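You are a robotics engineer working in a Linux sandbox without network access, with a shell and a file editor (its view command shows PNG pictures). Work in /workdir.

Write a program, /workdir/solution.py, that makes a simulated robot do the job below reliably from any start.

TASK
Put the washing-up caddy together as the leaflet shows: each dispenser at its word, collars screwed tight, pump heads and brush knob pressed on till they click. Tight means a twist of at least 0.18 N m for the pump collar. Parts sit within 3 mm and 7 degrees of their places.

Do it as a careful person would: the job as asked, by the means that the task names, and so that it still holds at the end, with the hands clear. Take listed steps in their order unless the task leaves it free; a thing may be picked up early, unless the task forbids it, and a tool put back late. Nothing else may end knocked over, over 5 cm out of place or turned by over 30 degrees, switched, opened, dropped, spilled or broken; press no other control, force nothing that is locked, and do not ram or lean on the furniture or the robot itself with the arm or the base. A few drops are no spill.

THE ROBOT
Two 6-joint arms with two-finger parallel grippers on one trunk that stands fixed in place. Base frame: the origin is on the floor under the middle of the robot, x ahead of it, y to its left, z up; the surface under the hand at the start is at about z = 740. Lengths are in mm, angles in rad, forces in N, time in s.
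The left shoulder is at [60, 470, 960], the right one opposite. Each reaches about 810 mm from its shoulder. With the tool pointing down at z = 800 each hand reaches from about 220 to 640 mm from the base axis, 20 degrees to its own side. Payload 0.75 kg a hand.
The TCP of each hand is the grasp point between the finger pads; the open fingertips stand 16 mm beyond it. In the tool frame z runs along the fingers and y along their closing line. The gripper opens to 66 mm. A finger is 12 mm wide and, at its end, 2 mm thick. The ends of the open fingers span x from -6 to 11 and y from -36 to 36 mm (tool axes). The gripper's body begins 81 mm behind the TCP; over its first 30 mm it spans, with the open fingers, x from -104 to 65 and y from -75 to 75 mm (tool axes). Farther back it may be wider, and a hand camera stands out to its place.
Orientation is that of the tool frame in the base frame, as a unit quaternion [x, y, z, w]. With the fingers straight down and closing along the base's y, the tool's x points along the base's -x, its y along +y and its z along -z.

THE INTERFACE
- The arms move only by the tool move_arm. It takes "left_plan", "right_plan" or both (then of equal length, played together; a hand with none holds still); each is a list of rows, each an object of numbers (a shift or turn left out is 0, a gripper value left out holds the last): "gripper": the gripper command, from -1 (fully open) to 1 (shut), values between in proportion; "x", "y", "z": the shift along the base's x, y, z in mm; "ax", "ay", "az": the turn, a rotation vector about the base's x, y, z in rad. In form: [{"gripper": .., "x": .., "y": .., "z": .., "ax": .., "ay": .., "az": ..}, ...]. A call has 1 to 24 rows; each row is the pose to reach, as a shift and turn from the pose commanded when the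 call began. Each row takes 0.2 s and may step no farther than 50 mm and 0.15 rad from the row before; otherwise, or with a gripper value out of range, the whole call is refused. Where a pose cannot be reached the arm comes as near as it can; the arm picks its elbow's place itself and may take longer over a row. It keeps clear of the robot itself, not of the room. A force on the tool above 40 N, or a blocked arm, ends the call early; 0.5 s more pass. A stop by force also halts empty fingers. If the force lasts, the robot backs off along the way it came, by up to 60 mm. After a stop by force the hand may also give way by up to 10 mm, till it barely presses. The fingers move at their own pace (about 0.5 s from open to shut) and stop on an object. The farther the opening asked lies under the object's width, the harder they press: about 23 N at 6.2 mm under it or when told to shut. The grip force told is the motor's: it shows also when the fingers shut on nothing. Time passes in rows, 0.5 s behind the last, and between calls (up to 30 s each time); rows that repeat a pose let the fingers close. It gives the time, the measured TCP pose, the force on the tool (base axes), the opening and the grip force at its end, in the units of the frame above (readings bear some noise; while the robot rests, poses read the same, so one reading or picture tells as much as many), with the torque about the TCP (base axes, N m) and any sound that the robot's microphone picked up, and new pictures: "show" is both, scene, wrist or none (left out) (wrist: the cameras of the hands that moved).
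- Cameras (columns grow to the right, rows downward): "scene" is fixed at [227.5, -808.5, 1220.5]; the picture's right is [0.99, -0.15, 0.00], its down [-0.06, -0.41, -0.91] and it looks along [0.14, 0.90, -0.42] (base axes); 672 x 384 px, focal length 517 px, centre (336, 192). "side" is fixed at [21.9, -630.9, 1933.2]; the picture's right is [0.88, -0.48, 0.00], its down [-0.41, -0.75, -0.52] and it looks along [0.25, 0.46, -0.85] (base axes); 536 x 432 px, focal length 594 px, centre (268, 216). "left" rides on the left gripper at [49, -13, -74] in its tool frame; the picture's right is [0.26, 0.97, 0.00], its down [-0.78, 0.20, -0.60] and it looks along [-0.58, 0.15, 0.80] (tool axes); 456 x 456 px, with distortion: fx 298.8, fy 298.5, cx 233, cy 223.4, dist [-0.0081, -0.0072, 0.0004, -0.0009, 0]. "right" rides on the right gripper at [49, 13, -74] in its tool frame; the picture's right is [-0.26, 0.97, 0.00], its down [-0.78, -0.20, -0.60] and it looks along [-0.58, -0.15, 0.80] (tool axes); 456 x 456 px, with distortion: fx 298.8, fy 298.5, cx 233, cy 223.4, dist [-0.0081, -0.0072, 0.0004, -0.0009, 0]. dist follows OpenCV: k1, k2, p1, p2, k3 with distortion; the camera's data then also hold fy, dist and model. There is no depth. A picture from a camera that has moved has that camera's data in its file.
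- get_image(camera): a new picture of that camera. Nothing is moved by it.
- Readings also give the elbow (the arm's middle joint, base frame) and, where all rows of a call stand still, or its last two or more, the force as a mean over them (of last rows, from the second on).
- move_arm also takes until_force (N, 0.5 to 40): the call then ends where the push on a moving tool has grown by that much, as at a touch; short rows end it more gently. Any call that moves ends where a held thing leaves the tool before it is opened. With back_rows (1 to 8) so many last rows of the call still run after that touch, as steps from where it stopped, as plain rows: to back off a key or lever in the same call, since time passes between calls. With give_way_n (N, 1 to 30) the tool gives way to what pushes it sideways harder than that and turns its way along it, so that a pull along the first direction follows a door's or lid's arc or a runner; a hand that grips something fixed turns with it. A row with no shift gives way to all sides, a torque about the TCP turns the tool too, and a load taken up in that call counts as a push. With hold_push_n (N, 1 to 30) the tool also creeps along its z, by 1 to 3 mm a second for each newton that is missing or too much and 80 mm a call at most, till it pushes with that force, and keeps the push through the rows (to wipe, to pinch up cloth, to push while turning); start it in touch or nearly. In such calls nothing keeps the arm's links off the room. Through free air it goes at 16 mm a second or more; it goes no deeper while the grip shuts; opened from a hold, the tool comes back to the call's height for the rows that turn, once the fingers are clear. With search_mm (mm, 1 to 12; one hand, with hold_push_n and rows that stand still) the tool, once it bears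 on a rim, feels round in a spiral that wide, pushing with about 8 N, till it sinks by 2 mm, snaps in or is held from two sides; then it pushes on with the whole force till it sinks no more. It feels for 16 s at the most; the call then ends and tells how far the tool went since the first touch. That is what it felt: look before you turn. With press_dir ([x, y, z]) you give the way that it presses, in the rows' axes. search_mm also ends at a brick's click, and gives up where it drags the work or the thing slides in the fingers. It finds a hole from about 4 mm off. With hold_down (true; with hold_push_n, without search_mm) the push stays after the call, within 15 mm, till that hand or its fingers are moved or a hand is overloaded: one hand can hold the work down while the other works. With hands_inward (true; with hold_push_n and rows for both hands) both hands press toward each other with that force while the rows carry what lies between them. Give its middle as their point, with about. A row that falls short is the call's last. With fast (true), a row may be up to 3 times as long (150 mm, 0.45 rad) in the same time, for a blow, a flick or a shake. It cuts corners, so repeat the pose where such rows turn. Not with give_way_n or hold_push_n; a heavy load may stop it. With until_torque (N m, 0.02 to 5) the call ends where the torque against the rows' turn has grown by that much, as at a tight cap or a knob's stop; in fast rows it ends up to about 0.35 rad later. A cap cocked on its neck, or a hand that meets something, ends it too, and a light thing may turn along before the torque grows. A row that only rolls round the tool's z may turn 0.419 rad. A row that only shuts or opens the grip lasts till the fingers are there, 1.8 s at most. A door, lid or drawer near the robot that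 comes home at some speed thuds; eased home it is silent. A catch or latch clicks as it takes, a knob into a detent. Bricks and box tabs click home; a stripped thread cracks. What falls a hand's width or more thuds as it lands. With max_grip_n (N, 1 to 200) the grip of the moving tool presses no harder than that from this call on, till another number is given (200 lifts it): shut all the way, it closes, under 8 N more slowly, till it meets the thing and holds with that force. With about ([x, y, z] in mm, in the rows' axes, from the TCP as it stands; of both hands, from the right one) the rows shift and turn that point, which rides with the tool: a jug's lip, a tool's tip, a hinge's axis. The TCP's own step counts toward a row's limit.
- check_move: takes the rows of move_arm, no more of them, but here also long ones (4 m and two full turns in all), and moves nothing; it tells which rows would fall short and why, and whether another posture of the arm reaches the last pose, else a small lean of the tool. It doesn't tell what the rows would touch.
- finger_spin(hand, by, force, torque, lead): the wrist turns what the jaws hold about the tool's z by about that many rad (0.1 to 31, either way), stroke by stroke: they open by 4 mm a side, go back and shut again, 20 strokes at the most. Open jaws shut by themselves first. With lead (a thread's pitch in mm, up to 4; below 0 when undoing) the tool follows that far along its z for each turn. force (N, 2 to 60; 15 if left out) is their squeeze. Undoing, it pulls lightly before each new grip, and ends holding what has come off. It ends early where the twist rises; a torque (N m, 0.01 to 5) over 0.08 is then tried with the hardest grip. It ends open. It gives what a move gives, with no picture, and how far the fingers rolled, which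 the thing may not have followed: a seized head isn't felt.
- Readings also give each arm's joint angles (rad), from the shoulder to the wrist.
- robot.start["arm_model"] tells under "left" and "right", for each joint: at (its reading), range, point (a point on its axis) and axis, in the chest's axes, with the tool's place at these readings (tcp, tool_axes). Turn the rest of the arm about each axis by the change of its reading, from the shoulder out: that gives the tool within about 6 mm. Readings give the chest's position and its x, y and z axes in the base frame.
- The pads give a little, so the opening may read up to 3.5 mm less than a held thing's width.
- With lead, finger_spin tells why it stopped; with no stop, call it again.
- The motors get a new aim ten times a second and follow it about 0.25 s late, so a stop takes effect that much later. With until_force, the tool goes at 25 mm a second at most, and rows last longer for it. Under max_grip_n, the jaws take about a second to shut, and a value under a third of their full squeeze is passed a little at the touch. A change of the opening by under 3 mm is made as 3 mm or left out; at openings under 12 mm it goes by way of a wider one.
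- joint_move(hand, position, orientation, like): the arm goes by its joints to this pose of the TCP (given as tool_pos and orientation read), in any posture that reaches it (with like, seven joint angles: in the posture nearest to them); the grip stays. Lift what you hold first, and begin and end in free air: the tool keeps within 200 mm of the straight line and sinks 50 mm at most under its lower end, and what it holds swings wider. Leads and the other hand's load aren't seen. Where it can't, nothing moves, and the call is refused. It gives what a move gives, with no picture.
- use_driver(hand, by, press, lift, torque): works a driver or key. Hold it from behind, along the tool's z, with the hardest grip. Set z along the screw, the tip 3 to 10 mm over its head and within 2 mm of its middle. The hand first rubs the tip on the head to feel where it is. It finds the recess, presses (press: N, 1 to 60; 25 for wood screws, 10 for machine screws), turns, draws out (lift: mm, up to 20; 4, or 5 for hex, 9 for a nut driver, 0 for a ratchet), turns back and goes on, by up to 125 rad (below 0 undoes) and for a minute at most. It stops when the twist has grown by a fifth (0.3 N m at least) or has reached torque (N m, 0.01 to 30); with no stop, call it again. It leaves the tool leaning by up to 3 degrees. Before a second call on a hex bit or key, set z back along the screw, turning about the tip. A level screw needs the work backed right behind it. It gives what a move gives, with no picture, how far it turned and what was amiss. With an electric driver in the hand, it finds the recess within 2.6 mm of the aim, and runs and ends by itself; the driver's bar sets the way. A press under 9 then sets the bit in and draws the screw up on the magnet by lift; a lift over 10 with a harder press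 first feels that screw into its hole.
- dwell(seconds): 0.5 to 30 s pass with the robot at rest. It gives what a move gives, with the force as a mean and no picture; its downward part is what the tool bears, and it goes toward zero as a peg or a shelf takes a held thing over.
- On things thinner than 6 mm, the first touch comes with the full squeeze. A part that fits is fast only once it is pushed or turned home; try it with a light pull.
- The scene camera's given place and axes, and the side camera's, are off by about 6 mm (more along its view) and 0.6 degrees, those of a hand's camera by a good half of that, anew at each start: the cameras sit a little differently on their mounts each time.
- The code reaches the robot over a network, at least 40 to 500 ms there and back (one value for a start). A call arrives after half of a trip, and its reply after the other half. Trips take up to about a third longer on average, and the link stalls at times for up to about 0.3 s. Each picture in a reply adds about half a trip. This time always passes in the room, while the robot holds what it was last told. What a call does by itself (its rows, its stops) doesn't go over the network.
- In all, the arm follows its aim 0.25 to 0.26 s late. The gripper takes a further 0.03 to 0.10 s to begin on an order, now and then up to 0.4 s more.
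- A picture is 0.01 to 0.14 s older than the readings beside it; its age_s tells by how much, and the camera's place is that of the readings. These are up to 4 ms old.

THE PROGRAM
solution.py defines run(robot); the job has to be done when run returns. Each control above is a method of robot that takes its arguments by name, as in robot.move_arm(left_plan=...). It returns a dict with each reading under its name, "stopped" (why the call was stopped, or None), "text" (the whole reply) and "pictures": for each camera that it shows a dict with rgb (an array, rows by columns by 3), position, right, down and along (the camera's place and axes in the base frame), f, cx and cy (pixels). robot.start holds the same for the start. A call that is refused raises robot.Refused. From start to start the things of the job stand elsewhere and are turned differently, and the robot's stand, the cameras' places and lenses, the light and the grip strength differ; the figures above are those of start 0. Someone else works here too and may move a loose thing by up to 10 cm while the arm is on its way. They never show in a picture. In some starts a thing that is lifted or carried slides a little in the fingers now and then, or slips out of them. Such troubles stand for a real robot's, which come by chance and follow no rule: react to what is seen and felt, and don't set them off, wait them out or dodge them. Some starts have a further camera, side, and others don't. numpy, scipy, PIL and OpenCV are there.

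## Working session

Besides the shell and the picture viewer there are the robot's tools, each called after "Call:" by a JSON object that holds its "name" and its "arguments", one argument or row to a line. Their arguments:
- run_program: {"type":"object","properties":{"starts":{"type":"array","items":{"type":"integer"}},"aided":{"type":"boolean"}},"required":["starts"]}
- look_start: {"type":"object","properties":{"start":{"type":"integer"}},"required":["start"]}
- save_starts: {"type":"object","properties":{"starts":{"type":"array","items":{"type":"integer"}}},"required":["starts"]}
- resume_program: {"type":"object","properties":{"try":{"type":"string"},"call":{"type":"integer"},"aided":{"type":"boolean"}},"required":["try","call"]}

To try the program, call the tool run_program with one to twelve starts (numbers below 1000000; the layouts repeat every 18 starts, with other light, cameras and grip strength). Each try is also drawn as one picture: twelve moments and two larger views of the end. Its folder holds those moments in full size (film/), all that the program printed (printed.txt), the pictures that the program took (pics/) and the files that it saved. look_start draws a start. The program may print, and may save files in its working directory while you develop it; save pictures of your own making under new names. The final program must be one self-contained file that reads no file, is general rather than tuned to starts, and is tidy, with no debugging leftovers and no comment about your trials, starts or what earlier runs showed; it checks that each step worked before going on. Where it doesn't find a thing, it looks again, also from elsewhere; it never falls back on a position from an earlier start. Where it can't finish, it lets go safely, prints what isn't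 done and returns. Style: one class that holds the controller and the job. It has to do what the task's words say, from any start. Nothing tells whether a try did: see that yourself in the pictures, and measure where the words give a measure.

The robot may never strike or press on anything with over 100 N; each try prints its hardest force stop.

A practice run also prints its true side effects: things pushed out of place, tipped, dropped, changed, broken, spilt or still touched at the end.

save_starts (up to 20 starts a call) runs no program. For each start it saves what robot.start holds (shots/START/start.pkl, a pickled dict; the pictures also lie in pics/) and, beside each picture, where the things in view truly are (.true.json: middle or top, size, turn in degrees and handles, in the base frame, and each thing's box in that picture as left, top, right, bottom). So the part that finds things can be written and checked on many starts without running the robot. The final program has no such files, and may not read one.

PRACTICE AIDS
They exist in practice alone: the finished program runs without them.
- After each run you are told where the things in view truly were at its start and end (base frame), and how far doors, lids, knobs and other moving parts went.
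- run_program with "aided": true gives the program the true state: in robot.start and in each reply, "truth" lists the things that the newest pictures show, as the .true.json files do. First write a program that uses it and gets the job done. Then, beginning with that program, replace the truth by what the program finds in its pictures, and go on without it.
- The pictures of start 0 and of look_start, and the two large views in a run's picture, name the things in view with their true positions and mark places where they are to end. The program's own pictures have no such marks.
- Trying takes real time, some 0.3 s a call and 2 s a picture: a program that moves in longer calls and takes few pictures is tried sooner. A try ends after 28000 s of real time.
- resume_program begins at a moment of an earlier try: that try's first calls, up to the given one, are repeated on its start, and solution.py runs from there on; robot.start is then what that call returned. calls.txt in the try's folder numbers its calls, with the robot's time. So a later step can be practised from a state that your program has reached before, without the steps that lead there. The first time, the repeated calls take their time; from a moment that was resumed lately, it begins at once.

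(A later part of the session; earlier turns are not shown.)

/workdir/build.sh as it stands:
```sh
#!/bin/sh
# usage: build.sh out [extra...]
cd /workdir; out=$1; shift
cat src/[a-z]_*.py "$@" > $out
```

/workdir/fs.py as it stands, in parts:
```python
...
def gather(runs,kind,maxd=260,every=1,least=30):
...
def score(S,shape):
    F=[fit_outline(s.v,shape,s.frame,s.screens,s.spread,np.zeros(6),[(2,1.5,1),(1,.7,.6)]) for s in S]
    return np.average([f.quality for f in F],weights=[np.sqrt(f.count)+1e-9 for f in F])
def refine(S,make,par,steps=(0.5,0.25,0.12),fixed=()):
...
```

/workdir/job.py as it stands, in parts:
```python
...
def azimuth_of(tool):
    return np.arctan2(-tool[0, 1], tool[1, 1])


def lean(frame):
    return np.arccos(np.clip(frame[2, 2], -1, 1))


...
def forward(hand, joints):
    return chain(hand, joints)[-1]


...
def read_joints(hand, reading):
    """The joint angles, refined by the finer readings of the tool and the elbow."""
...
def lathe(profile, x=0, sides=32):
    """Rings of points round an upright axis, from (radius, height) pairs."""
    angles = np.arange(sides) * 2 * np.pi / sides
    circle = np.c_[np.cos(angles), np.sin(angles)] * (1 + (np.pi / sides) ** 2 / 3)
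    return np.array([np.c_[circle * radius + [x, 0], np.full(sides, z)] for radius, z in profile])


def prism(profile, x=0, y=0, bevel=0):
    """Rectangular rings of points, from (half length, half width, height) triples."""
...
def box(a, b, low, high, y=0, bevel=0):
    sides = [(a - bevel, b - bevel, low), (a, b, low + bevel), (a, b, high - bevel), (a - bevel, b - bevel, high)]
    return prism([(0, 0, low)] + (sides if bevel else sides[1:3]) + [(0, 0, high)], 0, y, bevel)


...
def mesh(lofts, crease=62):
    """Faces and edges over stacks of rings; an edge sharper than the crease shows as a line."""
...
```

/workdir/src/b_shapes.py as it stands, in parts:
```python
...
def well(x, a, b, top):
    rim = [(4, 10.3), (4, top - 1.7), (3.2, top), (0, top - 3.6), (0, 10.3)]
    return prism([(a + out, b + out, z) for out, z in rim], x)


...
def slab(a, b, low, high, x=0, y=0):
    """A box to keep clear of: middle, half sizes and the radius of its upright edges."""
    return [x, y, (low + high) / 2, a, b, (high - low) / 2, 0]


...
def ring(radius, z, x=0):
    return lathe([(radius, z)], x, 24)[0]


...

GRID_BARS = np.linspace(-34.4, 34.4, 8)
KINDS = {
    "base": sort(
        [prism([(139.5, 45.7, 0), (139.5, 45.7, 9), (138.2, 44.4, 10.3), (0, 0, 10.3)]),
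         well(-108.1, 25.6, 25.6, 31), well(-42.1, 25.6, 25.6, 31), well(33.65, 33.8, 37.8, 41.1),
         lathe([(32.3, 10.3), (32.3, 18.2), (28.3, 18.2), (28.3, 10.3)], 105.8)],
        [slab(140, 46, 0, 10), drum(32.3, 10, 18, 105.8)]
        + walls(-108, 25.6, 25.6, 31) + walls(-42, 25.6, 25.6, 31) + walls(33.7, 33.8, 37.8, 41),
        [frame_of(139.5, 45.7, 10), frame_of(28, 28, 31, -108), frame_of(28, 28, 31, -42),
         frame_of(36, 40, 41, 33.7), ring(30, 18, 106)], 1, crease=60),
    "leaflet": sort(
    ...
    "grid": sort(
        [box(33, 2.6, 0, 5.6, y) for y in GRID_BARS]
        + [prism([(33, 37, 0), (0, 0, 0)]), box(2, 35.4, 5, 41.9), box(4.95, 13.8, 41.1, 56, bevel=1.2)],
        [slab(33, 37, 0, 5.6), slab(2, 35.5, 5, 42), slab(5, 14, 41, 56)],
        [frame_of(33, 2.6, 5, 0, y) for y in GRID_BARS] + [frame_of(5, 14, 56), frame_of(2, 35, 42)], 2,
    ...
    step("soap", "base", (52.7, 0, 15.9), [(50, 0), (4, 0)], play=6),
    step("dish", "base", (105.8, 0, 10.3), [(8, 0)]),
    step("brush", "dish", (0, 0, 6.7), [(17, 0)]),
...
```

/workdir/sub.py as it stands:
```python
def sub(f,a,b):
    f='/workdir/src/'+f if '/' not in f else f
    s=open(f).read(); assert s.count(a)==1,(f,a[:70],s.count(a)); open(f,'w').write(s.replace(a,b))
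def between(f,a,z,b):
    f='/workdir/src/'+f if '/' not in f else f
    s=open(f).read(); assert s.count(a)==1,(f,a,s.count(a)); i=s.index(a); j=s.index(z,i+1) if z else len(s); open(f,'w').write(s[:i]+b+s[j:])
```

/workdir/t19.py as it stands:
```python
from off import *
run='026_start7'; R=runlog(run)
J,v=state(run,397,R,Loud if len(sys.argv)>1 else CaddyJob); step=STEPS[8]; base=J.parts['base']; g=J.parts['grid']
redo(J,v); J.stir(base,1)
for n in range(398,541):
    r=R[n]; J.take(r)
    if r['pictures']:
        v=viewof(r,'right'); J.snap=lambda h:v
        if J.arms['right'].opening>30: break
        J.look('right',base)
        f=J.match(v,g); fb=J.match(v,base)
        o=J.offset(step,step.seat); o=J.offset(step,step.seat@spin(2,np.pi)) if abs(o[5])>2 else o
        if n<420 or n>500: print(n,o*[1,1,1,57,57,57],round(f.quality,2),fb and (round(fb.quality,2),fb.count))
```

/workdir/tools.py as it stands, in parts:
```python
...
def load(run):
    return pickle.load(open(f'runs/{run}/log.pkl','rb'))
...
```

View /workdir/v/a.png

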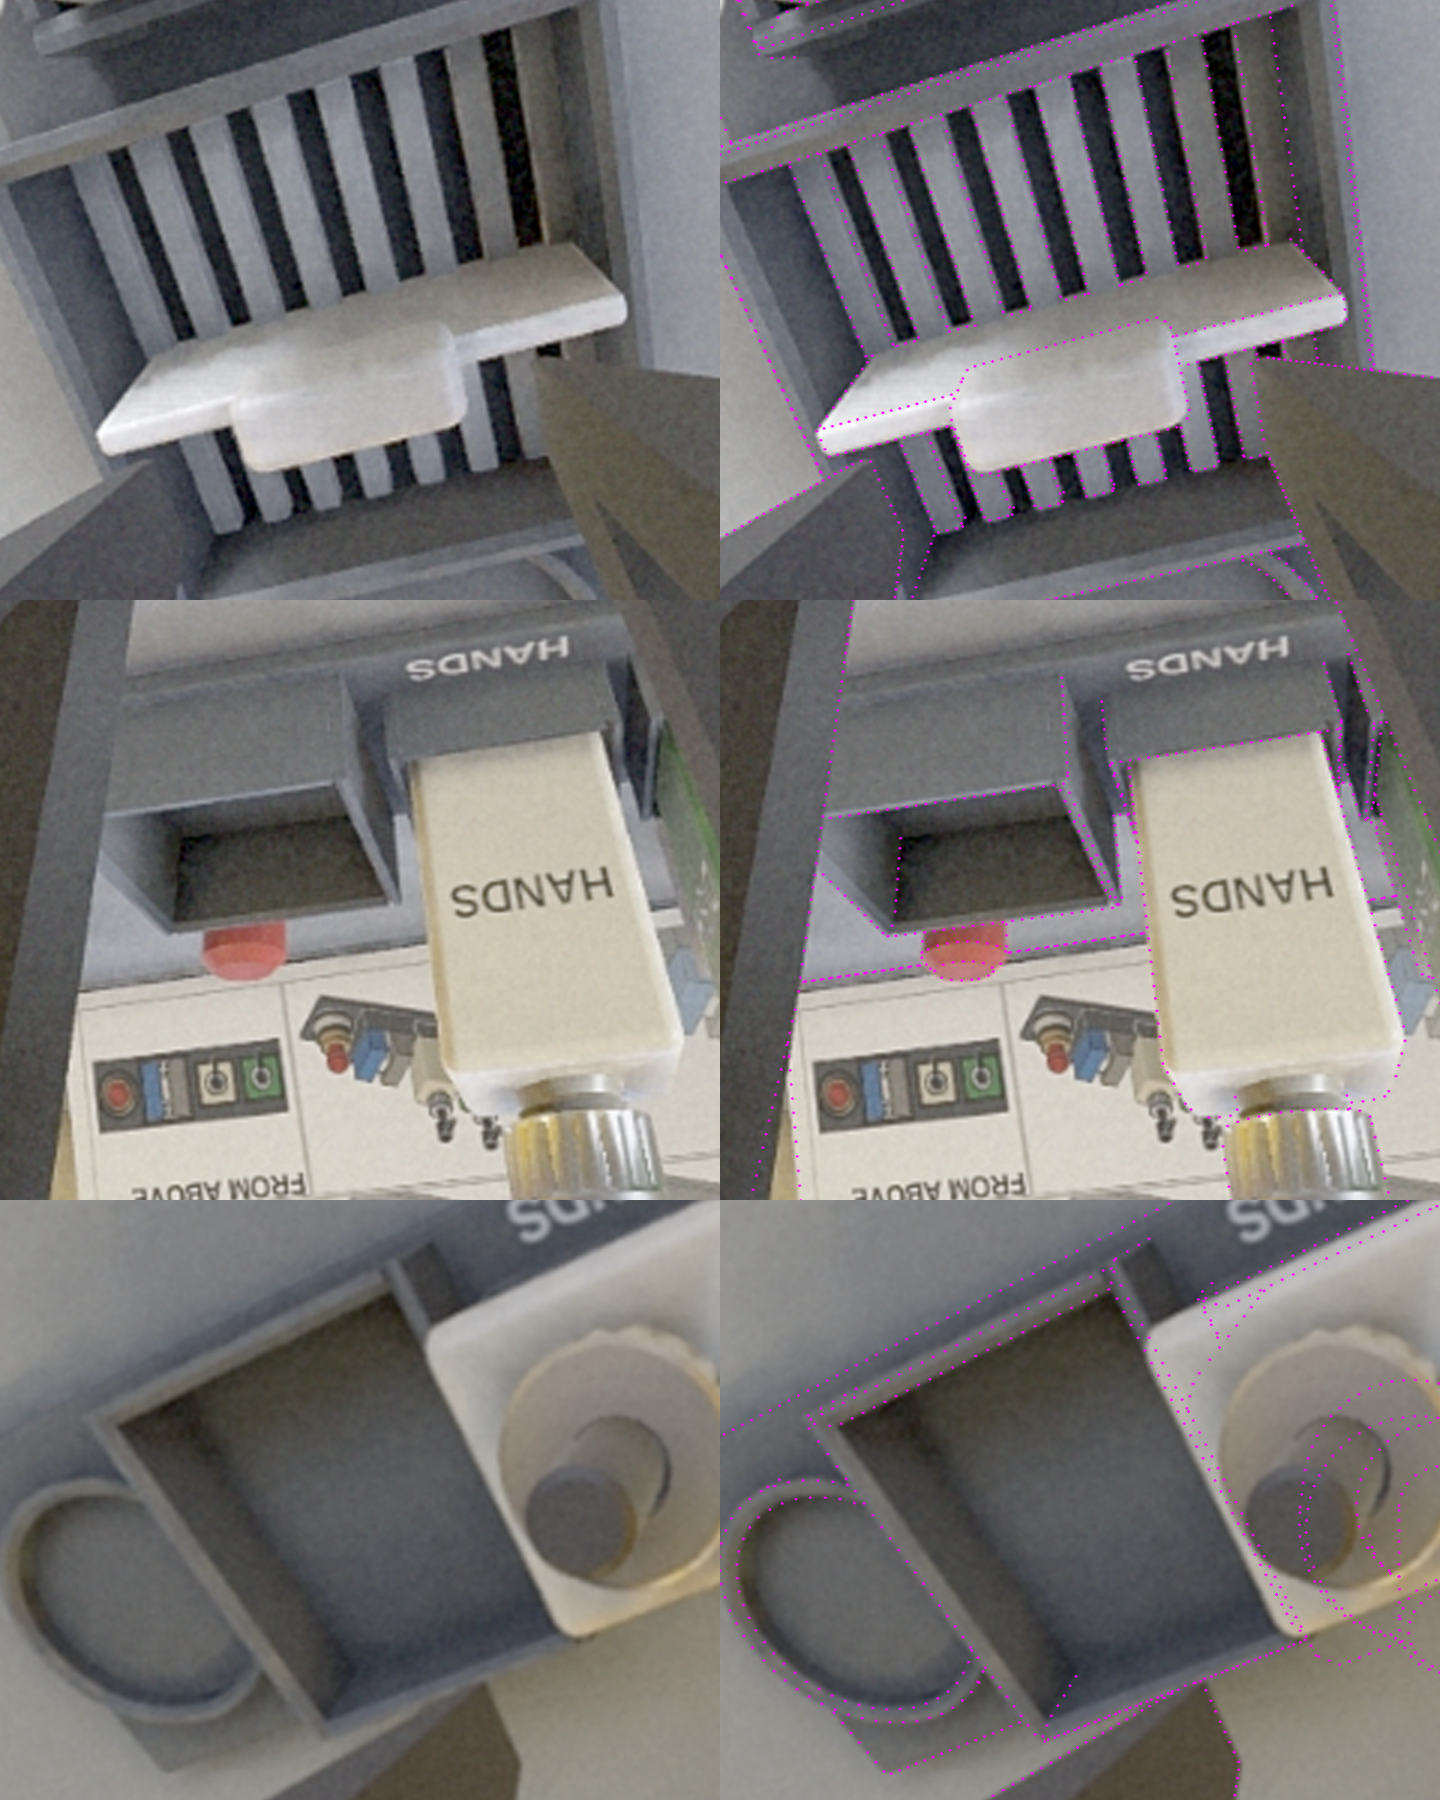

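```bash
cd /workdir && export OMP_NUM_THREADS=1 OPENBLAS_NUM_THREADS=1 && cat > t21.py <<'E'
from fs import *
if sys.argv[1]=='grid':
    S=gather(['026_start7'],'grid',200,1,100); S=S[:8]+S[8::4]
    S+=gather(['025_start0','025_start7','025_start1'],'grid',300,3,80)
    def make(a,w,t,yo,dt,dl,dh,ht,hl,hb,top,bv,b2,b3):
        return mesh([box(a,w,0,t,y,b2) for y in np.linspace(-yo,yo,8)]+[prism([(a,yo+w,0),(0,0,0)]),box(dt,dl,5,dh,0,b3),box(ht,hl,hb,top,bevel=bv)],62)
    p=dict(a=33,w=2.6,t=5.6,yo=34.4,dt=2,dl=35.4,dh=41.9,ht=4.95,hl=13.8,hb=41.1,top=56,bv=1.2,b2=0,b3=0)
    p=refine(S,make,p,fixed=('b2','b3'))
    p.update(b2=.6,b3=.6); refine(S,make,p)
else:
    S=gather(['026_start7'],'base',260,2,150)+gather(['025_start0','025_start7','025_start1'],'base',260,4,200)
    def make(a,b,h,bv,x1,x2,x3,x4,w1,a3,b3,t1,t3,o1,o2,d1,d2,ro,ri,rh,cr=60):
        def well(x,a,b,top): return prism([(a+out,b+out,z) for out,z in [(o1,h),(o1,top-d1),(o2,top),(0,top-d2),(0,h)]],x)
        return mesh([prism([(a,b,0),(a,b,h-bv),(a-bv,b-bv,h),(0,0,h)]),well(x1,w1,w1,t1),well(x2,w1,w1,t1),well(x3,a3,b3,t3),lathe([(ro,h),(ro,rh),(ri,rh),(ri,h)],x4)],cr)
    p=dict(a=139.5,b=45.7,h=10.3,bv=1.3,x1=-108.1,x2=-42.1,x3=33.65,x4=105.8,w1=25.6,a3=33.8,b3=37.8,t1=31,t3=41.1,o1=4,o2=3.2,d1=1.7,d2=3.6,ro=32.3,ri=28.3,rh=18.2)
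    print(len(S),score(S,make(**p)),score(S,make(**p,cr=40)))
    refine(S,make,p,(0.4,0.2))
E
./build.sh job.py; (timeout 560 python t21.py grid > v/g.txt 2>&1 &) ; sleep 3; timeout 560 python t21.py base; cat v/g.txt
```

```text
17 0.561551004093309 0.5433862689436557
17 views 0.561551004093309
0.712 {'a': 140.3, 'b': 45.7, 'h': 10.3, 'bv': 1.7, 'x1': -108.1, 'x2': -42.1, 'x3': 33.65, 'x4': 105.4, 'w1': 25.6, 'a3': 33.8, 'b3': 37.8, 't1': 30.6, 't3': 41.1, 'o1': 4, 'o2': 4.0, 'd1': 2.1, 'd2': 2.0, 'ro': 32.7, 'ri': 28.3, 'rh': 18.2}
0.749 {'a': 140.5, 'b': 46.1, 'h': 10.7, 'bv': 1.7, 'x1': -108.1, 'x2': -42.1, 'x3': 33.65, 'x4': 105.6, 'w1': 25.6, 'a3': 33.8, 'b3': 37.6, 't1': 30.8, 't3': 40.7, 'o1': 4.2, 'o2': 4.0, 'd1': 2.3, 'd2': 2.0, 'ro': 32.7, 'ri': 28.3, 'rh': 18.2}
24 views 0.6979374572934871
0.711 {'a': 33, 'w': 2.6, 't': 5.6, 'yo': 34.9, 'dt': 2, 'dl': 35.4, 'dh': 41.9, 'ht': 4.95, 'hl': 13.8, 'hb': 41.1, 'top': 56, 'bv': 1.2, 'b2': 0, 'b3': 0}
```

```bash
cd /workdir && export OMP_NUM_THREADS=1 OPENBLAS_NUM_THREADS=1 && python - <<'E'
from sub import *
sub('src/b_shapes.py','''rim = [(4, 10.3), (4, top - 1.7), (3.2, top), (0, top - 3.6), (0, 10.3)]''','''rim = [(4.1, 10.3), (4.1, top), (0, top - 2), (0, 10.3)]''')
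sub('src/b_shapes.py','''[prism([(139.5, 45.7, 0), (139.5, 45.7, 9), (138.2, 44.4, 10.3), (0, 0, 10.3)]),
         well(-108.1, 25.6, 25.6, 31), well(-42.1, 25.6, 25.6, 31), well(33.65, 33.8, 37.8, 41.1),
         lathe([(32.3, 10.3), (32.3, 18.2), (28.3, 18.2), (28.3, 10.3)], 105.8)],''','''[prism([(140.2, 46, 0), (140.2, 46, 8.8), (138.5, 44.3, 10.4), (0, 0, 10.4)]),
         well(-108.1, 25.6, 25.6, 30.8), well(-42.1, 25.6, 25.6, 30.8), well(33.65, 33.8, 37.6, 40.7),
         lathe([(32.7, 10.3), (32.7, 18.2), (28.3, 18.2), (28.3, 10.3)], 105.6)],''')
E
cat > t22.py <<'E'
from fs import *
S=gather(['026_start7'],'base',260,3,100)+gather(['025_start0','025_start7','025_start1','025_start5'],'base',330,5,150)
def make(a,b,h,bv,x1,x2,x3,x4,w1,a3,b3,t1,t3,o1,d2,ro,ri,rh,rd,cr=50):
    def well(x,a,b,top): return prism([(a+out,b+out,z) for out,z in [(o1,h),(o1,top),(0,top-d2),(0,h)]],x)
    return mesh([prism([(a,b,0),(a,b,h-bv),(a-bv,b-bv,h),(0,0,h)]),well(x1,w1,w1,t1),well(x2,w1,w1,t1),well(x3,a3,b3,t3),lathe([(ro,h),(ro,rh),(ri,rh-rd),(ri,h)],x4)],cr)
p=dict(a=140.2,b=46,h=10.3,bv=1.7,x1=-108.1,x2=-42.1,x3=33.65,x4=105.6,w1=25.6,a3=33.8,b3=37.6,t1=30.8,t3=40.7,o1=4.1,d2=2.0,ro=32.7,ri=28.3,rh=18.2,rd=0)
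print(len(S),[score(S,make(**dict(p,d2=d))) for d in (0,1,2,3,4)],flush=True)
refine(S,make,p,(0.4,0.2))
E
timeout 570 python t22.py; cat v/g.txt
```

```text
37 [np.float64(0.6163396241801363), np.float64(0.6857903653805062), np.float64(0.7169750404198442), np.float64(0.6679082105113148), np.float64(0.6628252567882258)]
37 views 0.7169750404198442
0.719 {'a': 140.2, 'b': 46, 'h': 10.7, 'bv': 1.7, 'x1': -108.1, 'x2': -42.1, 'x3': 33.65, 'x4': 105.6, 'w1': 25.6, 'a3': 33.8, 'b3': 37.6, 't1': 30.8, 't3': 40.7, 'o1': 4.1, 'd2': 2.0, 'ro': 32.7, 'ri': 28.3, 'rh': 18.2, 'rd': 0.4}
0.732 {'a': 139.8, 'b': 46, 'h': 10.7, 'bv': 1.7, 'x1': -108.1, 'x2': -42.1, 'x3': 33.65, 'x4': 105.6, 'w1': 25.4, 'a3': 33.8, 'b3': 37.8, 't1': 30.8, 't3': 40.5, 'o1': 4.1, 'd2': 2.0, 'ro': 32.5, 'ri': 28.3, 'rh': 18.2, 'rd': 0.6}
24 views 0.6979374572934871
0.711 {'a': 33, 'w': 2.6, 't': 5.6, 'yo': 34.9, 'dt': 2, 'dl': 35.4, 'dh': 41.9, 'ht': 4.95, 'hl': 13.8, 'hb': 41.1, 'top': 56, 'bv': 1.2, 'b2': 0, 'b3': 0}
0.724 {'a': 33.25, 'w': 2.6, 't': 5.35, 'yo': 34.65, 'dt': 2, 'dl': 35.4, 'dh': 41.9, 'ht': 4.95, 'hl': 13.55, 'hb': 41.1, 'top': 56, 'bv': 1.2, 'b2': 0, 'b3': 0}
0.729 {'a': 33.13, 'w': 2.6, 't': 5.35, 'yo': 34.65, 'dt': 1.88, 'dl': 35.28, 'dh': 42.02, 'ht': 4.95, 'hl': 13.55, 'hb': 41.1, 'top': 56, 'bv': 1.2, 'b2': 0, 'b3': 0}
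24 views 0.7677953682968965
0.799 {'a': 33.13, 'w': 2.6, 't': 5.85, 'yo': 34.65, 'dt': 1.88, 'dl': 35.78, 'dh': 42.52, 'ht': 4.95, 'hl': 13.55, 'hb': 41.1, 'top': 56, 'bv': 1.2, 'b2': 0.6, 'b3': 0.6}
0.809 {'a': 33.13, 'w': 2.6, 't': 6.1, 'yo': 34.65, 'dt': 1.88, 'dl': 35.78, 'dh': 42.52, 'ht': 4.95, 'hl': 13.8, 'hb': 41.1, 'top': 56, 'bv': 1.2, 'b2': 0.6, 'b3': 0.6}
0.81 {'a': 33.13, 'w': 2.6, 't': 6.1, 'yo': 34.65, 'dt': 1.88, 'dl': 35.78, 'dh': 42.52, 'ht': 4.95, 'hl': 13.8, 'hb': 41.1, 'top': 55.88, 'bv': 1.2, 'b2': 0.6, 'b3': 0.6}
```

```bash
cd /workdir && export OMP_NUM_THREADS=1 OPENBLAS_NUM_THREADS=1 && python - <<'E'
from sub import *
sub('src/b_shapes.py','''rim = [(4.1, 10.3), (4.1, top), (0, top - 2), (0, 10.3)]''','''rim = [(4.1, 10.4), (4.1, top), (0, top - 2), (0, 10.4)]''')
between('src/b_shapes.py','''[prism([(140.2''','''        [slab(140, 46''','''[prism([(140, 46, 0), (140, 46, 8.8), (138.3, 44.3, 10.5), (0, 0, 10.5)]),
         well(-108.1, 25.5, 25.5, 30.7), well(-42.1, 25.5, 25.5, 30.7), well(33.65, 33.8, 37.8, 40.6),
         lathe([(32.5, 10.4), (32.5, 18.2), (28.3, 17.6), (28.3, 10.4)], 105.6)],
''')
sub('src/b_shapes.py','ring(30, 18, 106)], 1, crease=60)','ring(30, 18, 106)], 1, crease=50)')
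between('src/b_shapes.py','''        [box(33, 2.6, 0, 5.6, y) for y in GRID_BARS]''','''        [slab(33, 37, 0, 5.6)''','''        [box(33.1, 2.6, 0, 6.1, y, 0.6) for y in GRID_BARS]
        + [prism([(33, 37, 0), (0, 0, 0)]), box(1.9, 35.8, 5, 42.5, 0, 0.6), box(4.95, 13.8, 41.1, 55.9, 0, 1.2)],
''')
sub('src/b_shapes.py','np.linspace(-34.4, 34.4, 8)','np.linspace(-34.6, 34.6, 8)')
sub('src/b_shapes.py','(105.8, 0, 10.3)','(105.6, 0, 10.3)')
E
sed -i 's/if n<420 or n>500/if True/' t19.py; time python t19.py
```

```text
400 [-1.37 -0.11 62.34 -0.42  0.38 -0.44] 0.84 (np.float64(0.88), 48)
402 [-1.95 -0.84 33.41  0.18  0.94  0.18] 0.85 (np.float64(0.78), 92)
404 [ 2.16 -0.81 35.82  0.04  0.69 -0.34] 0.86 (np.float64(0.89), 91)
411 [ 2.2  -2.28 31.09  0.02  0.73  0.53] 0.84 (np.float64(0.86), 116)
415 [ 1.44 -1.85 37.32 -0.13  0.53  0.59] 0.86 (np.float64(0.88), 91)
417 [ 0.7  -1.69 34.88 -0.04  0.68  0.11] 0.86 (np.float64(0.88), 96)
423 [-1.42  0.5  33.13  0.3   1.09  0.55] 0.87 (np.float64(0.83), 127)
427 [ 2.01 -2.28 37.47 -0.01  0.61  0.35] 0.86 (np.float64(0.89), 86)
429 [-0.64 -1.07 32.36  0.07  1.05 -0.25] 0.86 (np.float64(0.87), 124)
436 [ 0.41  1.09 31.64  0.37  0.94  0.11] 0.86 (np.float64(0.9), 123)
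439 [ 3.08 -1.46 33.36  0.14  0.7  -0.06] 0.85 (np.float64(0.88), 92)
444 [ 3.98 -1.02 34.82  0.06 -0.03  0.62] 0.85 (np.float64(0.87), 87)
448 [ 2.62 -0.6  34.7   0.4   0.59  0.05] 0.86 (np.float64(0.86), 106)
455 [ 2.53 -0.45 32.67  0.27  0.94  0.39] 0.85 (np.float64(0.87), 114)
462 [ 3.26 -1.44 33.87  0.26  0.25 -0.02] 0.86 (np.float64(0.87), 98)
468 [ 1.07 -1.56 55.68  0.4   0.87  0.02] 0.83 (np.float64(0.9), 57)
470 [ 2.99 -0.46 39.5   0.18  0.59  0.19] 0.86 (np.float64(0.87), 89)
474 [ 3.63 -1.15 36.19  0.38  0.59 -0.11] 0.85 (np.float64(0.88), 93)
479 [ 2.66 -0.87 31.93  0.43  0.42  0.12] 0.85 (np.float64(0.88), 124)
485 [ 3.23 -3.02 34.56  0.1   0.52  0.11] 0.85 (np.float64(0.86), 121)
492 [ 4.41 -1.51 37.24  0.22  0.45  0.15] 0.86 (np.float64(0.9), 90)
495 [ 3.82 -2.15 35.74  0.    0.56  0.12] 0.85 (np.float64(0.88), 117)
501 [ 6.08 -3.18 36.45  0.03 -0.31 -0.17] 0.85 (np.float64(0.87), 109)
505 [ 1.4  -1.49 34.94  0.43  0.75 -0.14] 0.84 (np.float64(0.88), 112)
511 [ 0.89 -0.93  0.97  0.41  0.55 -0.12] 0.86 (np.float64(0.85), 323)
real	0m6.993s
user	0m6.774s
sys	0m0.213s
```

```bash
cd /workdir && for r in 025_start0 025_start1 025_start5 025_start7 027_start1; do echo $r; grep -E "stroke|twists|screwed|MISHAP|!!|== " runs/$r/log.txt | cut -c1-170 | head -32; done; ls runs | tail -5
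```

```text
025_start0
== survey call 39 t=80.7 cpu=26
== room call 39 t=80.7 cpu=27
== DISH dispenser call 61 t=140.9 cpu=29
== HANDS dispenser call 84 t=176.9 cpu=31
== first pump call 136 t=270.5 cpu=34
== second pump call 170 t=328.7 cpu=35
  stroke 0 -0.07 [-3.7  2.6 -1.5] [-0.02 -0.15 -5.43]
  stroke 1 -0.09 [ 5.5 -4.1  0.7] [-0.02 -0.15 -6.37]
  stroke 2 -0.08 [ 5.2 -4.2  1.7] [-0.02 -0.15 -7.3 ]
  stroke 3 -0.04 [-3.7  2.2 -0.6] [-0.08 -0.21 -8.3 ]
  stroke 4 -0.09 [ 6.2 -4.5  0.9] [-0.08 -0.21 -9.24]
  stroke 5 -0.05 [-4.7  3.1 -0.8] [ -0.08  -0.21 -10.17]
  stroke 6 -0.21 [ 8.8 -6.5  0.6] [  0.07  -0.11 -10.8 ]
  stroke 7 -0.22 [ 7.3 -6.4  0.5] [  0.07  -0.11 -10.8 ]
  screwed 2 [  0.14   0.19 -10.74]
== first collar call 248 t=506.1 cpu=39
  stroke 0 -0.05 [ 7.6 -6.9  1.2] [ 0.28  0.17 -5.28]
  stroke 1 -0.1 [-8.   6.  -1.9] [ 0.28  0.17 -5.91]
  stroke 2 -0.14 [-3.1  1.5  2.1] [ 0.28  0.17 -6.53]
  stroke 3 -0.1 [-7.   4.7 -1.4] [ 0.32  0.26 -7.26]
  stroke 4 -0.09 [-7.3  5.5 -1.2] [ 0.32  0.26 -7.88]
  stroke 5 -0.12 [ 8.4 -6.5  1.4] [ 0.32  0.26 -8.51]
  stroke 6 -0.07 [-5.8  3.6 -0.9] [ 0.22  0.35 -9.15]
  stroke 7 -0.02 [-7.6  5.  -0.9] [ 0.22  0.35 -9.77]
  stroke 8 -0.11 [-4.5  2.5 -1.1] [  0.22   0.35 -10.4 ]
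  stroke 9 -0.14 [ 4.2 -3.1  0.1] [  0.33   0.39 -10.96]
  stroke 10 -0.35 [ 0.6 -0.6  0.6] [  0.33   0.39 -10.96]
  stroke 11 -0.01 [-0.3  0.2 -0.2] [  0.33   0.39 -10.96]
  stroke 12 -0.26 [0.4 0.2 0.6] [  0.37   0.37 -10.99]
  stroke 13 -0.06 [ 3.4 -3.   1.3] [  0.37   0.37 -10.99]
  stroke 14 -0.21 [-2.7  0.5 -0.1] [  0.37   0.37 -10.99]
  stroke 15 -0.15 [-1.4  0.5  0.6] [  0.4    0.32 -10.98]
025_start1
== survey call 40 t=80.4 cpu=25
== room call 40 t=80.4 cpu=26
== DISH dispenser call 62 t=138.1 cpu=28
== HANDS dispenser call 85 t=173.3 cpu=30
== first pump call 133 t=256.0 cpu=32
== second pump call 160 t=303.9 cpu=33
  stroke 0 -0.01 [ 7.5 -5.7 -2.4] [ 0.    0.07 -5.58]
  stroke 1 -0.01 [ 1.8 -1.2 -2.5] [ 0.    0.07 -6.62]
  stroke 2 0.01 [ 1.7 -1.3 -3.5] [ 0.    0.07 -7.66]
  stroke 3 -0.05 [ 2.5 -2.6 -1.8] [ 0.02  0.03 -8.72]
  stroke 4 0.02 [ 8.5 -6.2 -1.3] [ 0.02  0.03 -9.76]
  stroke 5 0.0 [ 2.4 -2.1 -2.3] [  0.02   0.03 -10.75]
  !! 230 move_arm stopped in row 6 (left hand): the held thing left the tool; the commanded pose is now the measured one ['stopped in row 6 (left hand): the held thing le
MISHAP stopped in row 6 (left hand): the held thing left the tool; the commanded pose is now the measured one
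  !! 240 move_arm stopped in row 12 (left hand): the held thing left the tool; the commanded pose is now the measured one ['stopped in row 12 (left hand): the held thing 
MISHAP stopped in row 12 (left hand): the held thing left the tool; the commanded pose is now the measured one
  stroke 0 -0.39 [ 8.  -7.2 -1. ] [ -0.28  -2.66 -12.3 ]
  !! 254 move_arm stopped in row 5 (left hand): the held thing left the tool; the commanded pose is now the measured one ['stopped in row 5 (left hand): the held thing le
MISHAP stopped in row 5 (left hand): the held thing left the tool; the commanded pose is now the measured one
  !! 262 move_arm stopped in row 7 (left hand): the force on the tool passed its limit at 44 N (the readings are from after the stop); the commanded pose is now the measu
MISHAP stopped in row 7 (left hand): the force on the tool passed its limit at 44 N (the readings are from after the stop); the commanded pose is now the measured one
  !! 263 move_arm None ['stops so far: 1, the hardest at 44 N']
  !! 264 move_arm None ['stops so far: 1, the hardest at 44 N']
  !! 265 move_arm None ['stops so far: 1, the hardest at 44 N']
  !! 266 move_arm None ['stops so far: 1, the hardest at 44 N']
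  !! 267 move_arm None ['stops so far: 1, the hardest at 44 N']
  !! 268 move_arm None ['stops so far: 1, the hardest at 44 N']
  !! 269 move_arm None ['stops so far: 1, the hardest at 44 N']
  !! 270 move_arm stopped in row 12 (left hand): the held thing left the tool; the commanded pose is now the measured one ['stops so far: 1, the hardest at 44 N', 'stoppe
MISHAP stopped in row 12 (left hand): the held thing left the tool; the commanded pose is now the measured one
  !! 271 move_arm None ['stops so far: 1, the hardest at 44 N']
  !! 272 move_arm None ['stops so far: 1, the hardest at 44 N']
025_start5
== survey call 40 t=85.8 cpu=26
== room call 40 t=85.8 cpu=27
== DISH dispenser call 72 t=167.1 cpu=28
== HANDS dispenser call 96 t=212.2 cpu=30
== first pump call 125 t=266.6 cpu=32
== second pump call 154 t=316.0 cpu=34
  stroke 0 -0.08 [ 6.9  4.6 -2.5] [ 0.09  0.19 -5.47]
  stroke 1 -0.07 [ 0.3  1.5 -3.2] [ 0.09  0.19 -6.51]
  stroke 2 0.0 [ 3.9  3.7 -1.3] [ 0.09  0.19 -7.56]
  stroke 3 -0.1 [ 6.1  5.9 -2. ] [ 0.2  -0.04 -8.56]
  stroke 4 -0.06 [ 6.   4.7 -2.6] [ 0.2  -0.04 -9.61]
  stroke 5 -0.04 [ 6.1  5.6 -1.5] [  0.2   -0.04 -10.6 ]
  stroke 6 -0.4 [ 2.9  3.5 -2.4] [  0.16   0.08 -10.67]
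  stroke 7 -0.39 [ 1.7  1.4 -2.2] [  0.16   0.08 -10.67]
  screwed 2 [ -0.19   0.18 -10.89]
== first collar call 238 t=504.3 cpu=39
  stroke 0 -0.02 [ 9.1  9.5 -0.7] [ 0.42  0.28 -5.57]
  stroke 1 -0.06 [ 7.9  9.2 -0.7] [ 0.42  0.28 -6.61]
  stroke 2 -0.04 [ 8.5  8.7 -0.6] [ 0.42  0.28 -7.65]
  stroke 3 -0.07 [ 5.1  4.5 -2.7] [ 0.32  0.24 -8.86]
  stroke 4 -0.05 [10.7 10.6 -2.8] [ 0.32  0.24 -9.9 ]
  stroke 5 -0.11 [ 8.6  8.9 -1.1] [  0.32   0.24 -10.89]
  stroke 6 -0.49 [ 9.5  9.4 -0.9] [  0.2    0.29 -10.9 ]
  !! 334 move_arm stopped in row 11 (right hand): the held thing left the tool; the commanded pose is now the measured one ['stopped in row 11 (right hand): the held thin
MISHAP stopped in row 11 (right hand): the held thing left the tool; the commanded pose is now the measured one
  stroke 0 -0.48 [ 8.9  9.4 -0.8] [  3.76   1.92 -14.54]
  !! 349 move_arm stopped in row 5 (right hand): the held thing left the tool; the commanded pose is now the measured one ['stopped in row 5 (right hand): the held thing 
MISHAP stopped in row 5 (right hand): the held thing left the tool; the commanded pose is now the measured one
  !! 361 move_arm stopped in row 5 (right hand): the held thing left the tool; the commanded pose is now the measured one ['stopped in row 5 (right hand): the held thing 
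MISHAP stopped in row 5 (right hand): the held thing left the tool; the commanded pose is now the measured one
  !! 372 move_arm stopped in row 11 (right hand): the held thing left the tool; the commanded pose is now the measured one ['stopped in row 11 (right hand): the held thin
MISHAP stopped in row 11 (right hand): the held thing left the tool; the commanded pose is now the measured one
025_start7
== survey call 38 t=73.2 cpu=26
== room call 38 t=73.2 cpu=27
== DISH dispenser call 62 t=132.8 cpu=29
== HANDS dispenser call 88 t=167.9 cpu=31
== first pump call 132 t=234.7 cpu=32
== second pump call 167 t=284.1 cpu=34
  stroke 0 -0.03 [ 4.2 -4.3 -1. ] [ 0.08  0.27 -5.4 ]
  stroke 1 -0.04 [ 9.3 -8.3  0.3] [ 0.08  0.27 -6.44]
  stroke 2 -0.01 [ 11.8 -10.6  -1.5] [ 0.08  0.27 -7.49]
  stroke 3 -0.04 [ 12.3 -10.5  -1. ] [-0.07  0.21 -8.6 ]
  stroke 4 -0.08 [ 13.7 -10.9  -0.5] [-0.07  0.21 -9.64]
  stroke 5 -0.05 [ 13.1 -10.6  -0.6] [ -0.07   0.21 -10.63]
  stroke 6 -0.58 [ 4.1 -3.7 -1.6] [ -0.31  -0.09 -10.67]
  stroke 7 -0.52 [ 12.7 -11.8  -1.5] [ -0.31  -0.09 -10.67]
  screwed 2 [ -0.08  -0.24 -10.69]
== first collar call 240 t=440.5 cpu=39
  stroke 0 -0.03 [-10.    8.8  -0.6] [-0.   -0.1  -5.62]
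  stroke 1 -0.13 [-10.3   8.1  -0.3] [-0.   -0.1  -6.45]
  stroke 2 -0.15 [ 2.  -1.7  2.9] [-0.   -0.1  -7.29]
  stroke 3 -0.11 [-9.7  7.4 -0.2] [ 0.18  0.19 -8.15]
  stroke 4 -0.12 [-12.7  10.3  -0.5] [ 0.18  0.19 -8.98]
  stroke 5 -0.13 [-12.1   9.3  -1.2] [ 0.18  0.19 -9.81]
  stroke 6 -0.17 [-12.3   9.3  -0.9] [  0.25   0.29 -10.67]
  stroke 7 -0.48 [-5.1  4.1  0.9] [  0.25   0.29 -11.04]
  stroke 8 -0.41 [ 3.5 -3.   2.3] [  0.25   0.29 -11.04]
  screwed 2 [  0.02   0.03 -10.83]
== second collar call 313 t=590.1 cpu=42
MISHAP the first head does not go in
  !! 380 move_arm None ['heard: snap']
MISHAP the first head did not click
MISHAP the first pump is not where it was
MISHAP out of reach
027_start1
  stroke 0 False 150 -0.03 [ 0.14  0.1  -4.53]
  stroke 1 False 150 0.02 [ 0.14  0.1  -5.57]
  stroke 2 False 150 -0.03 [ 0.14  0.1  -6.61]
  stroke 3 False 150 -0.03 [ 0.14 -0.05 -7.58]
  stroke 4 False 150 -0.02 [ 0.14 -0.05 -8.62]
  stroke 5 False 150 -0.04 [ 0.14 -0.05 -9.66]
  !! 225 move_arm stopped in row 12 (left hand): the held thing left the tool; the commanded pose is now the measured one []
MISHAP stopped in row 12 (left hand): the held thing left the tool; the commanded pose is now the measured one
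  !! 235 move_arm stopped in row 19 (left hand): the held thing left the tool; the commanded pose is now the measured one []
MISHAP stopped in row 19 (left hand): the held thing left the tool; the commanded pose is now the measured one
  !! 246 move_arm stopped in row 17 (left hand): the held thing left the tool; the commanded pose is now the measured one []
MISHAP stopped in row 17 (left hand): the held thing left the tool; the commanded pose is now the measured one
  !! 258 move_arm stopped in row 15 (left hand): the held thing left the tool; the commanded pose is now the measured one []
MISHAP stopped in row 15 (left hand): the held thing left the tool; the commanded pose is now the measured one
  stroke 0 False 75 -0.07 [-20.11   2.26  -1.56]
MISHAP the first collar is not between the fingers
MISHAP the first collar is not where it was
025_start1
025_start5
025_start7
026_start7
027_start1
```

```bash
cd /workdir && export OMP_NUM_THREADS=1 OPENBLAS_NUM_THREADS=1 && cat > t23.py <<'E'
import tools,sys,numpy as np
from job import *
np.set_printoptions(suppress=True,linewidth=200,precision=2)
run,a,b=sys.argv[1],int(sys.argv[2]),int(sys.argv[3])
for r in tools.load(run):
    if a<=r['n']<=b and 'hand' in r:
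        h=r['hand']; q=read_joints(h,r); F=forward(h,q)
        T={t['name']:t for t in r.get('truth') or []} if r['pictures'] else {}
        s=' '.join(f"{k[:4]} {T[k]['centre']} {T[k]['yaw']} {T[k]['tilt']}" for k in T if k in('caddy base','dish soap dispenser','hand soap dispenser'))
        if r[h+'_grip_force']>3 or s: print(r['n'],h[0],len(r['call'][1][h+'_plan']),'az %.0f tilt %.0f'%(np.degrees(azimuth_of(F)),180-np.degrees(lean(F))),'w',r[h+'_grip_width'],r[h+'_grip_force'],'T %.2f'%-np.dot(r[h+'_wrist_torque'],F[:3,2]),'lag %.0f'%(1000*(r['aim']-q)[5]),'z %.1f'%F[2,3],r[h+'_force'],s)
E
python t23.py 025_start0 215 250; python t23.py 025_start0 310 355;  python t23.py 027_start1 212 236
```

```text
217 l 1 az 32 tilt 9 w 31.2 23.2 T -0.02 lag 3 z 871.1 [-11.5, 10.1, 0.0] 
218 l 21 az -103 tilt 10 w 31.2 23.0 T 0.07 lag -13 z 871.8 [-12.6, 8.8, 1.1] 
221 l 1 az 32 tilt 9 w 42.2 0.1 T 0.02 lag 4 z 870.3 [-10.8, 9.6, -1.2] cadd [502.0, 9.0, 760.0] -86.0 0 dish [495.0, 117.0, 804.0] -176.0 0 hand [499.0, 51.0, 804.0] 4.0 0
225 l 1 az 32 tilt 9 w 30.9 23.0 T -0.01 lag -4 z 867.5 [10.9, -10.9, -0.4] 
226 l 21 az -104 tilt 10 w 30.9 22.9 T 0.04 lag -8 z 868.8 [-12.9, 9.2, -0.3] 
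231 l 1 az 32 tilt 9 w 30.9 23.5 T 0.03 lag -4 z 868.8 [-8.7, 8.8, -0.3] 
232 l 21 az -103 tilt 10 w 30.9 23.2 T 0.09 lag -15 z 868.8 [-13.8, 8.6, 0.5] 
235 l 1 az 32 tilt 9 w 31.0 22.9 T 0.02 lag 3 z 868.8 [-10.1, 10.7, 0.7] 
236 l 21 az -104 tilt 11 w 31.0 23.3 T 0.05 lag -5 z 869.2 [-12.6, 8.8, 0.1] 
239 l 1 az 32 tilt 9 w 41.9 0.1 T -0.01 lag 5 z 867.6 [-10.1, 10.0, -0.2] cadd [502.0, 9.0, 760.0] -86.0 0 dish [495.0, 116.0, 804.0] -176.0 0 hand [499.0, 51.0, 804.0] 4.0 0
240 l 1 az 32 tilt 9 w 31.0 23.0 T -0.03 lag 4 z 867.7 [-10.2, 8.9, -0.6] 
241 l 21 az -103 tilt 10 w 30.9 23.0 T 0.21 lag -27 z 867.4 [-12.8, 6.8, 0.8] 
244 l 1 az 32 tilt 9 w 30.9 22.8 T -0.01 lag 2 z 866.9 [-9.2, 8.1, 0.8] 
245 l 21 az -102 tilt 10 w 30.9 22.8 T 0.22 lag -28 z 866.1 [-12.2, 8.3, 0.0] 
248 l 1 az -102 tilt 11 w 41.9 0.1 T -0.02 lag 5 z 887.6 [0.3, -1.3, -4.9] cadd [502.0, 9.0, 760.0] -86.0 0 dish [494.0, 117.0, 804.0] -177.0 0 hand [499.0, 51.0, 804.0] 4.0 0
310 l 15 az -89 tilt 25 w 30.9 23.3 T 0.07 lag -16 z 868.2 [-12.2, 7.9, 2.0] 
313 l 1 az 2 tilt 24 w 31.0 23.2 T 0.01 lag 2 z 865.0 [-8.9, 10.6, 0.4] 
314 l 15 az -89 tilt 25 w 31.0 22.3 T 0.02 lag -8 z 867.7 [-11.9, 7.6, 1.0] 
317 l 1 az 2 tilt 23 w 30.9 22.8 T -0.02 lag 3 z 864.3 [-8.4, 10.4, -0.5] 
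318 l 15 az -89 tilt 25 w 30.9 23.4 T 0.11 lag -16 z 867.2 [-13.6, 8.6, 1.5] 
321 l 1 az 2 tilt 23 w 41.9 0.1 T -0.00 lag 5 z 863.1 [-9.3, 11.3, 0.5] cadd [502.0, 9.0, 760.0] -86.0 0 dish [490.0, 117.0, 806.0] -176.0 5 hand [499.0, 51.0, 804.0] 4.0 0
322 l 1 az 2 tilt 23 w 30.9 23.4 T 0.05 lag 5 z 863.2 [-8.9, 10.8, 0.1] 
323 l 15 az -89 tilt 25 w 30.9 23.1 T 0.14 lag -17 z 866.1 [-13.6, 8.2, 2.2] 
326 l 1 az 2 tilt 23 w 31.0 23.3 T 0.05 lag 3 z 862.7 [-6.3, 7.4, 0.8] 
327 l 15 az -87 tilt 25 w 30.7 23.0 T 0.35 lag -39 z 864.8 [-11.0, 6.1, 2.1] 
330 l 1 az 2 tilt 23 w 30.7 22.9 T 0.01 lag 2 z 862.8 [-9.6, 11.1, -0.2] 
331 l 15 az -89 tilt 25 w 25.8 22.7 T 0.01 lag -6 z 867.4 [-11.5, 6.4, 2.1] 
334 l 1 az 2 tilt 23 w 41.8 0.0 T 0.04 lag 5 z 863.1 [-5.6, 7.5, 0.7] cadd [501.0, 9.0, 760.0] -87.0 0 dish [491.0, 117.0, 806.0] -177.0 6 hand [499.0, 51.0, 804.0] 3.0 0
335 l 1 az 2 tilt 23 w 30.9 23.1 T 0.04 lag 4 z 863.2 [-10.0, 11.2, 0.0] 
336 l 15 az -88 tilt 25 w 30.7 22.7 T 0.26 lag -30 z 864.9 [-12.2, 7.0, -0.9] 
339 l 1 az 2 tilt 24 w 30.7 22.7 T 0.04 lag -1 z 862.9 [0.5, -0.6, 3.0] 
340 l 15 az -90 tilt 25 w 26.1 22.2 T 0.05 lag 2 z 867.7 [-9.5, 4.9, 2.2] 
343 l 1 az 2 tilt 24 w 30.9 23.1 T 0.02 lag 3 z 863.2 [-6.0, 7.5, 1.1] 
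344 l 15 az -88 tilt 25 w 21.0 22.9 T 0.21 lag -26 z 869.2 [-10.3, 3.8, 2.1] 
347 l 1 az 2 tilt 23 w 41.8 0.0 T 0.04 lag -0 z 862.2 [-8.8, 10.9, 0.5] cadd [500.0, 9.0, 760.0] -88.0 0 dish [491.0, 117.0, 806.0] -178.0 6 hand [498.0, 51.0, 804.0] 2.0 0
348 l 1 az 2 tilt 23 w 30.7 23.5 T -0.00 lag -0 z 862.3 [-7.0, 8.1, 0.2] 
349 l 15 az -90 tilt 25 w 26.4 23.1 T 0.15 lag -5 z 867.4 [-12.2, 6.5, 2.0] 
353 l 1 az 2 tilt 23 w 42.4 0.0 T 0.00 lag -3 z 884.3 [1.0, -1.1, -4.3] cadd [499.0, 9.0, 760.0] -88.0 0 dish [491.0, 117.0, 806.0] -178.0 6 hand [498.0, 51.0, 804.0] 2.0 0
212 l 1 az 42 tilt 1 w 30.8 29.4 T -0.01 lag -0 z 869.0 [5.5, -3.6, 0.1] 
213 l 22 az -109 tilt 1 w 30.8 28.7 T 0.02 lag -4 z 868.4 [7.7, -5.6, 0.4] 
216 l 1 az 42 tilt 1 w 30.8 29.4 T 0.06 lag 1 z 869.3 [8.9, -6.6, -0.1] 
217 l 21 az -27 tilt 1 w 30.8 29.0 T 0.01 lag -4 z 869.2 [-1.0, 0.1, 1.9] 
218 l 21 az -109 tilt 1 w 30.8 28.9 T 0.04 lag -3 z 868.8 [2.9, -2.3, 0.5] 
222 l 1 az 41 tilt 1 w 42.0 0.1 T -0.01 lag 5 z 867.6 [5.6, -5.0, -2.8] cadd [433.0, 110.0, 760.0] -90.0 0 dish [433.0, 218.0, 804.0] 180.0 0 hand [433.0, 152.0, 804.0] 0.0 0
223 l 1 az 42 tilt 1 w 31.2 28.7 T -0.04 lag 1 z 867.9 [6.5, -3.4, -0.5] 
224 l 21 az -25 tilt 1 w 30.4 29.1 T 0.40 lag -52 z 866.9 [0.6, -1.5, 0.4] 
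225 l 21 az -74 tilt 2 w 0.0 21.7 T 0.01 lag -622 z 870.6 [-5.0, 4.2, -2.0] 
230 l 1 az 41 tilt 1 w 42.0 0.2 T -0.02 lag 2 z 925.9 [2.3, -1.4, -1.1] cadd [433.0, 110.0, 760.0] -90.0 0 dish [429.0, 224.0, 809.0] -180.0 9 hand [433.0, 152.0, 804.0] 0.0 0
232 l 1 az 41 tilt 1 w 42.0 0.1 T 0.03 lag -3 z 886.9 [-0.4, -1.1, 3.4] cadd [433.0, 110.0, 760.0] -90.0 0 dish [429.0, 224.0, 809.0] -180.0 9 hand [433.0, 152.0, 804.0] 0.0 0
234 l 1 az 42 tilt 1 w 32.0 28.9 T 0.01 lag -4 z 869.8 [-3.6, 1.5, 0.8] 
235 l 20 az -25 tilt 2 w 0.0 22.2 T 0.01 lag -156 z 871.8 [0.9, -1.0, 2.2] 
```

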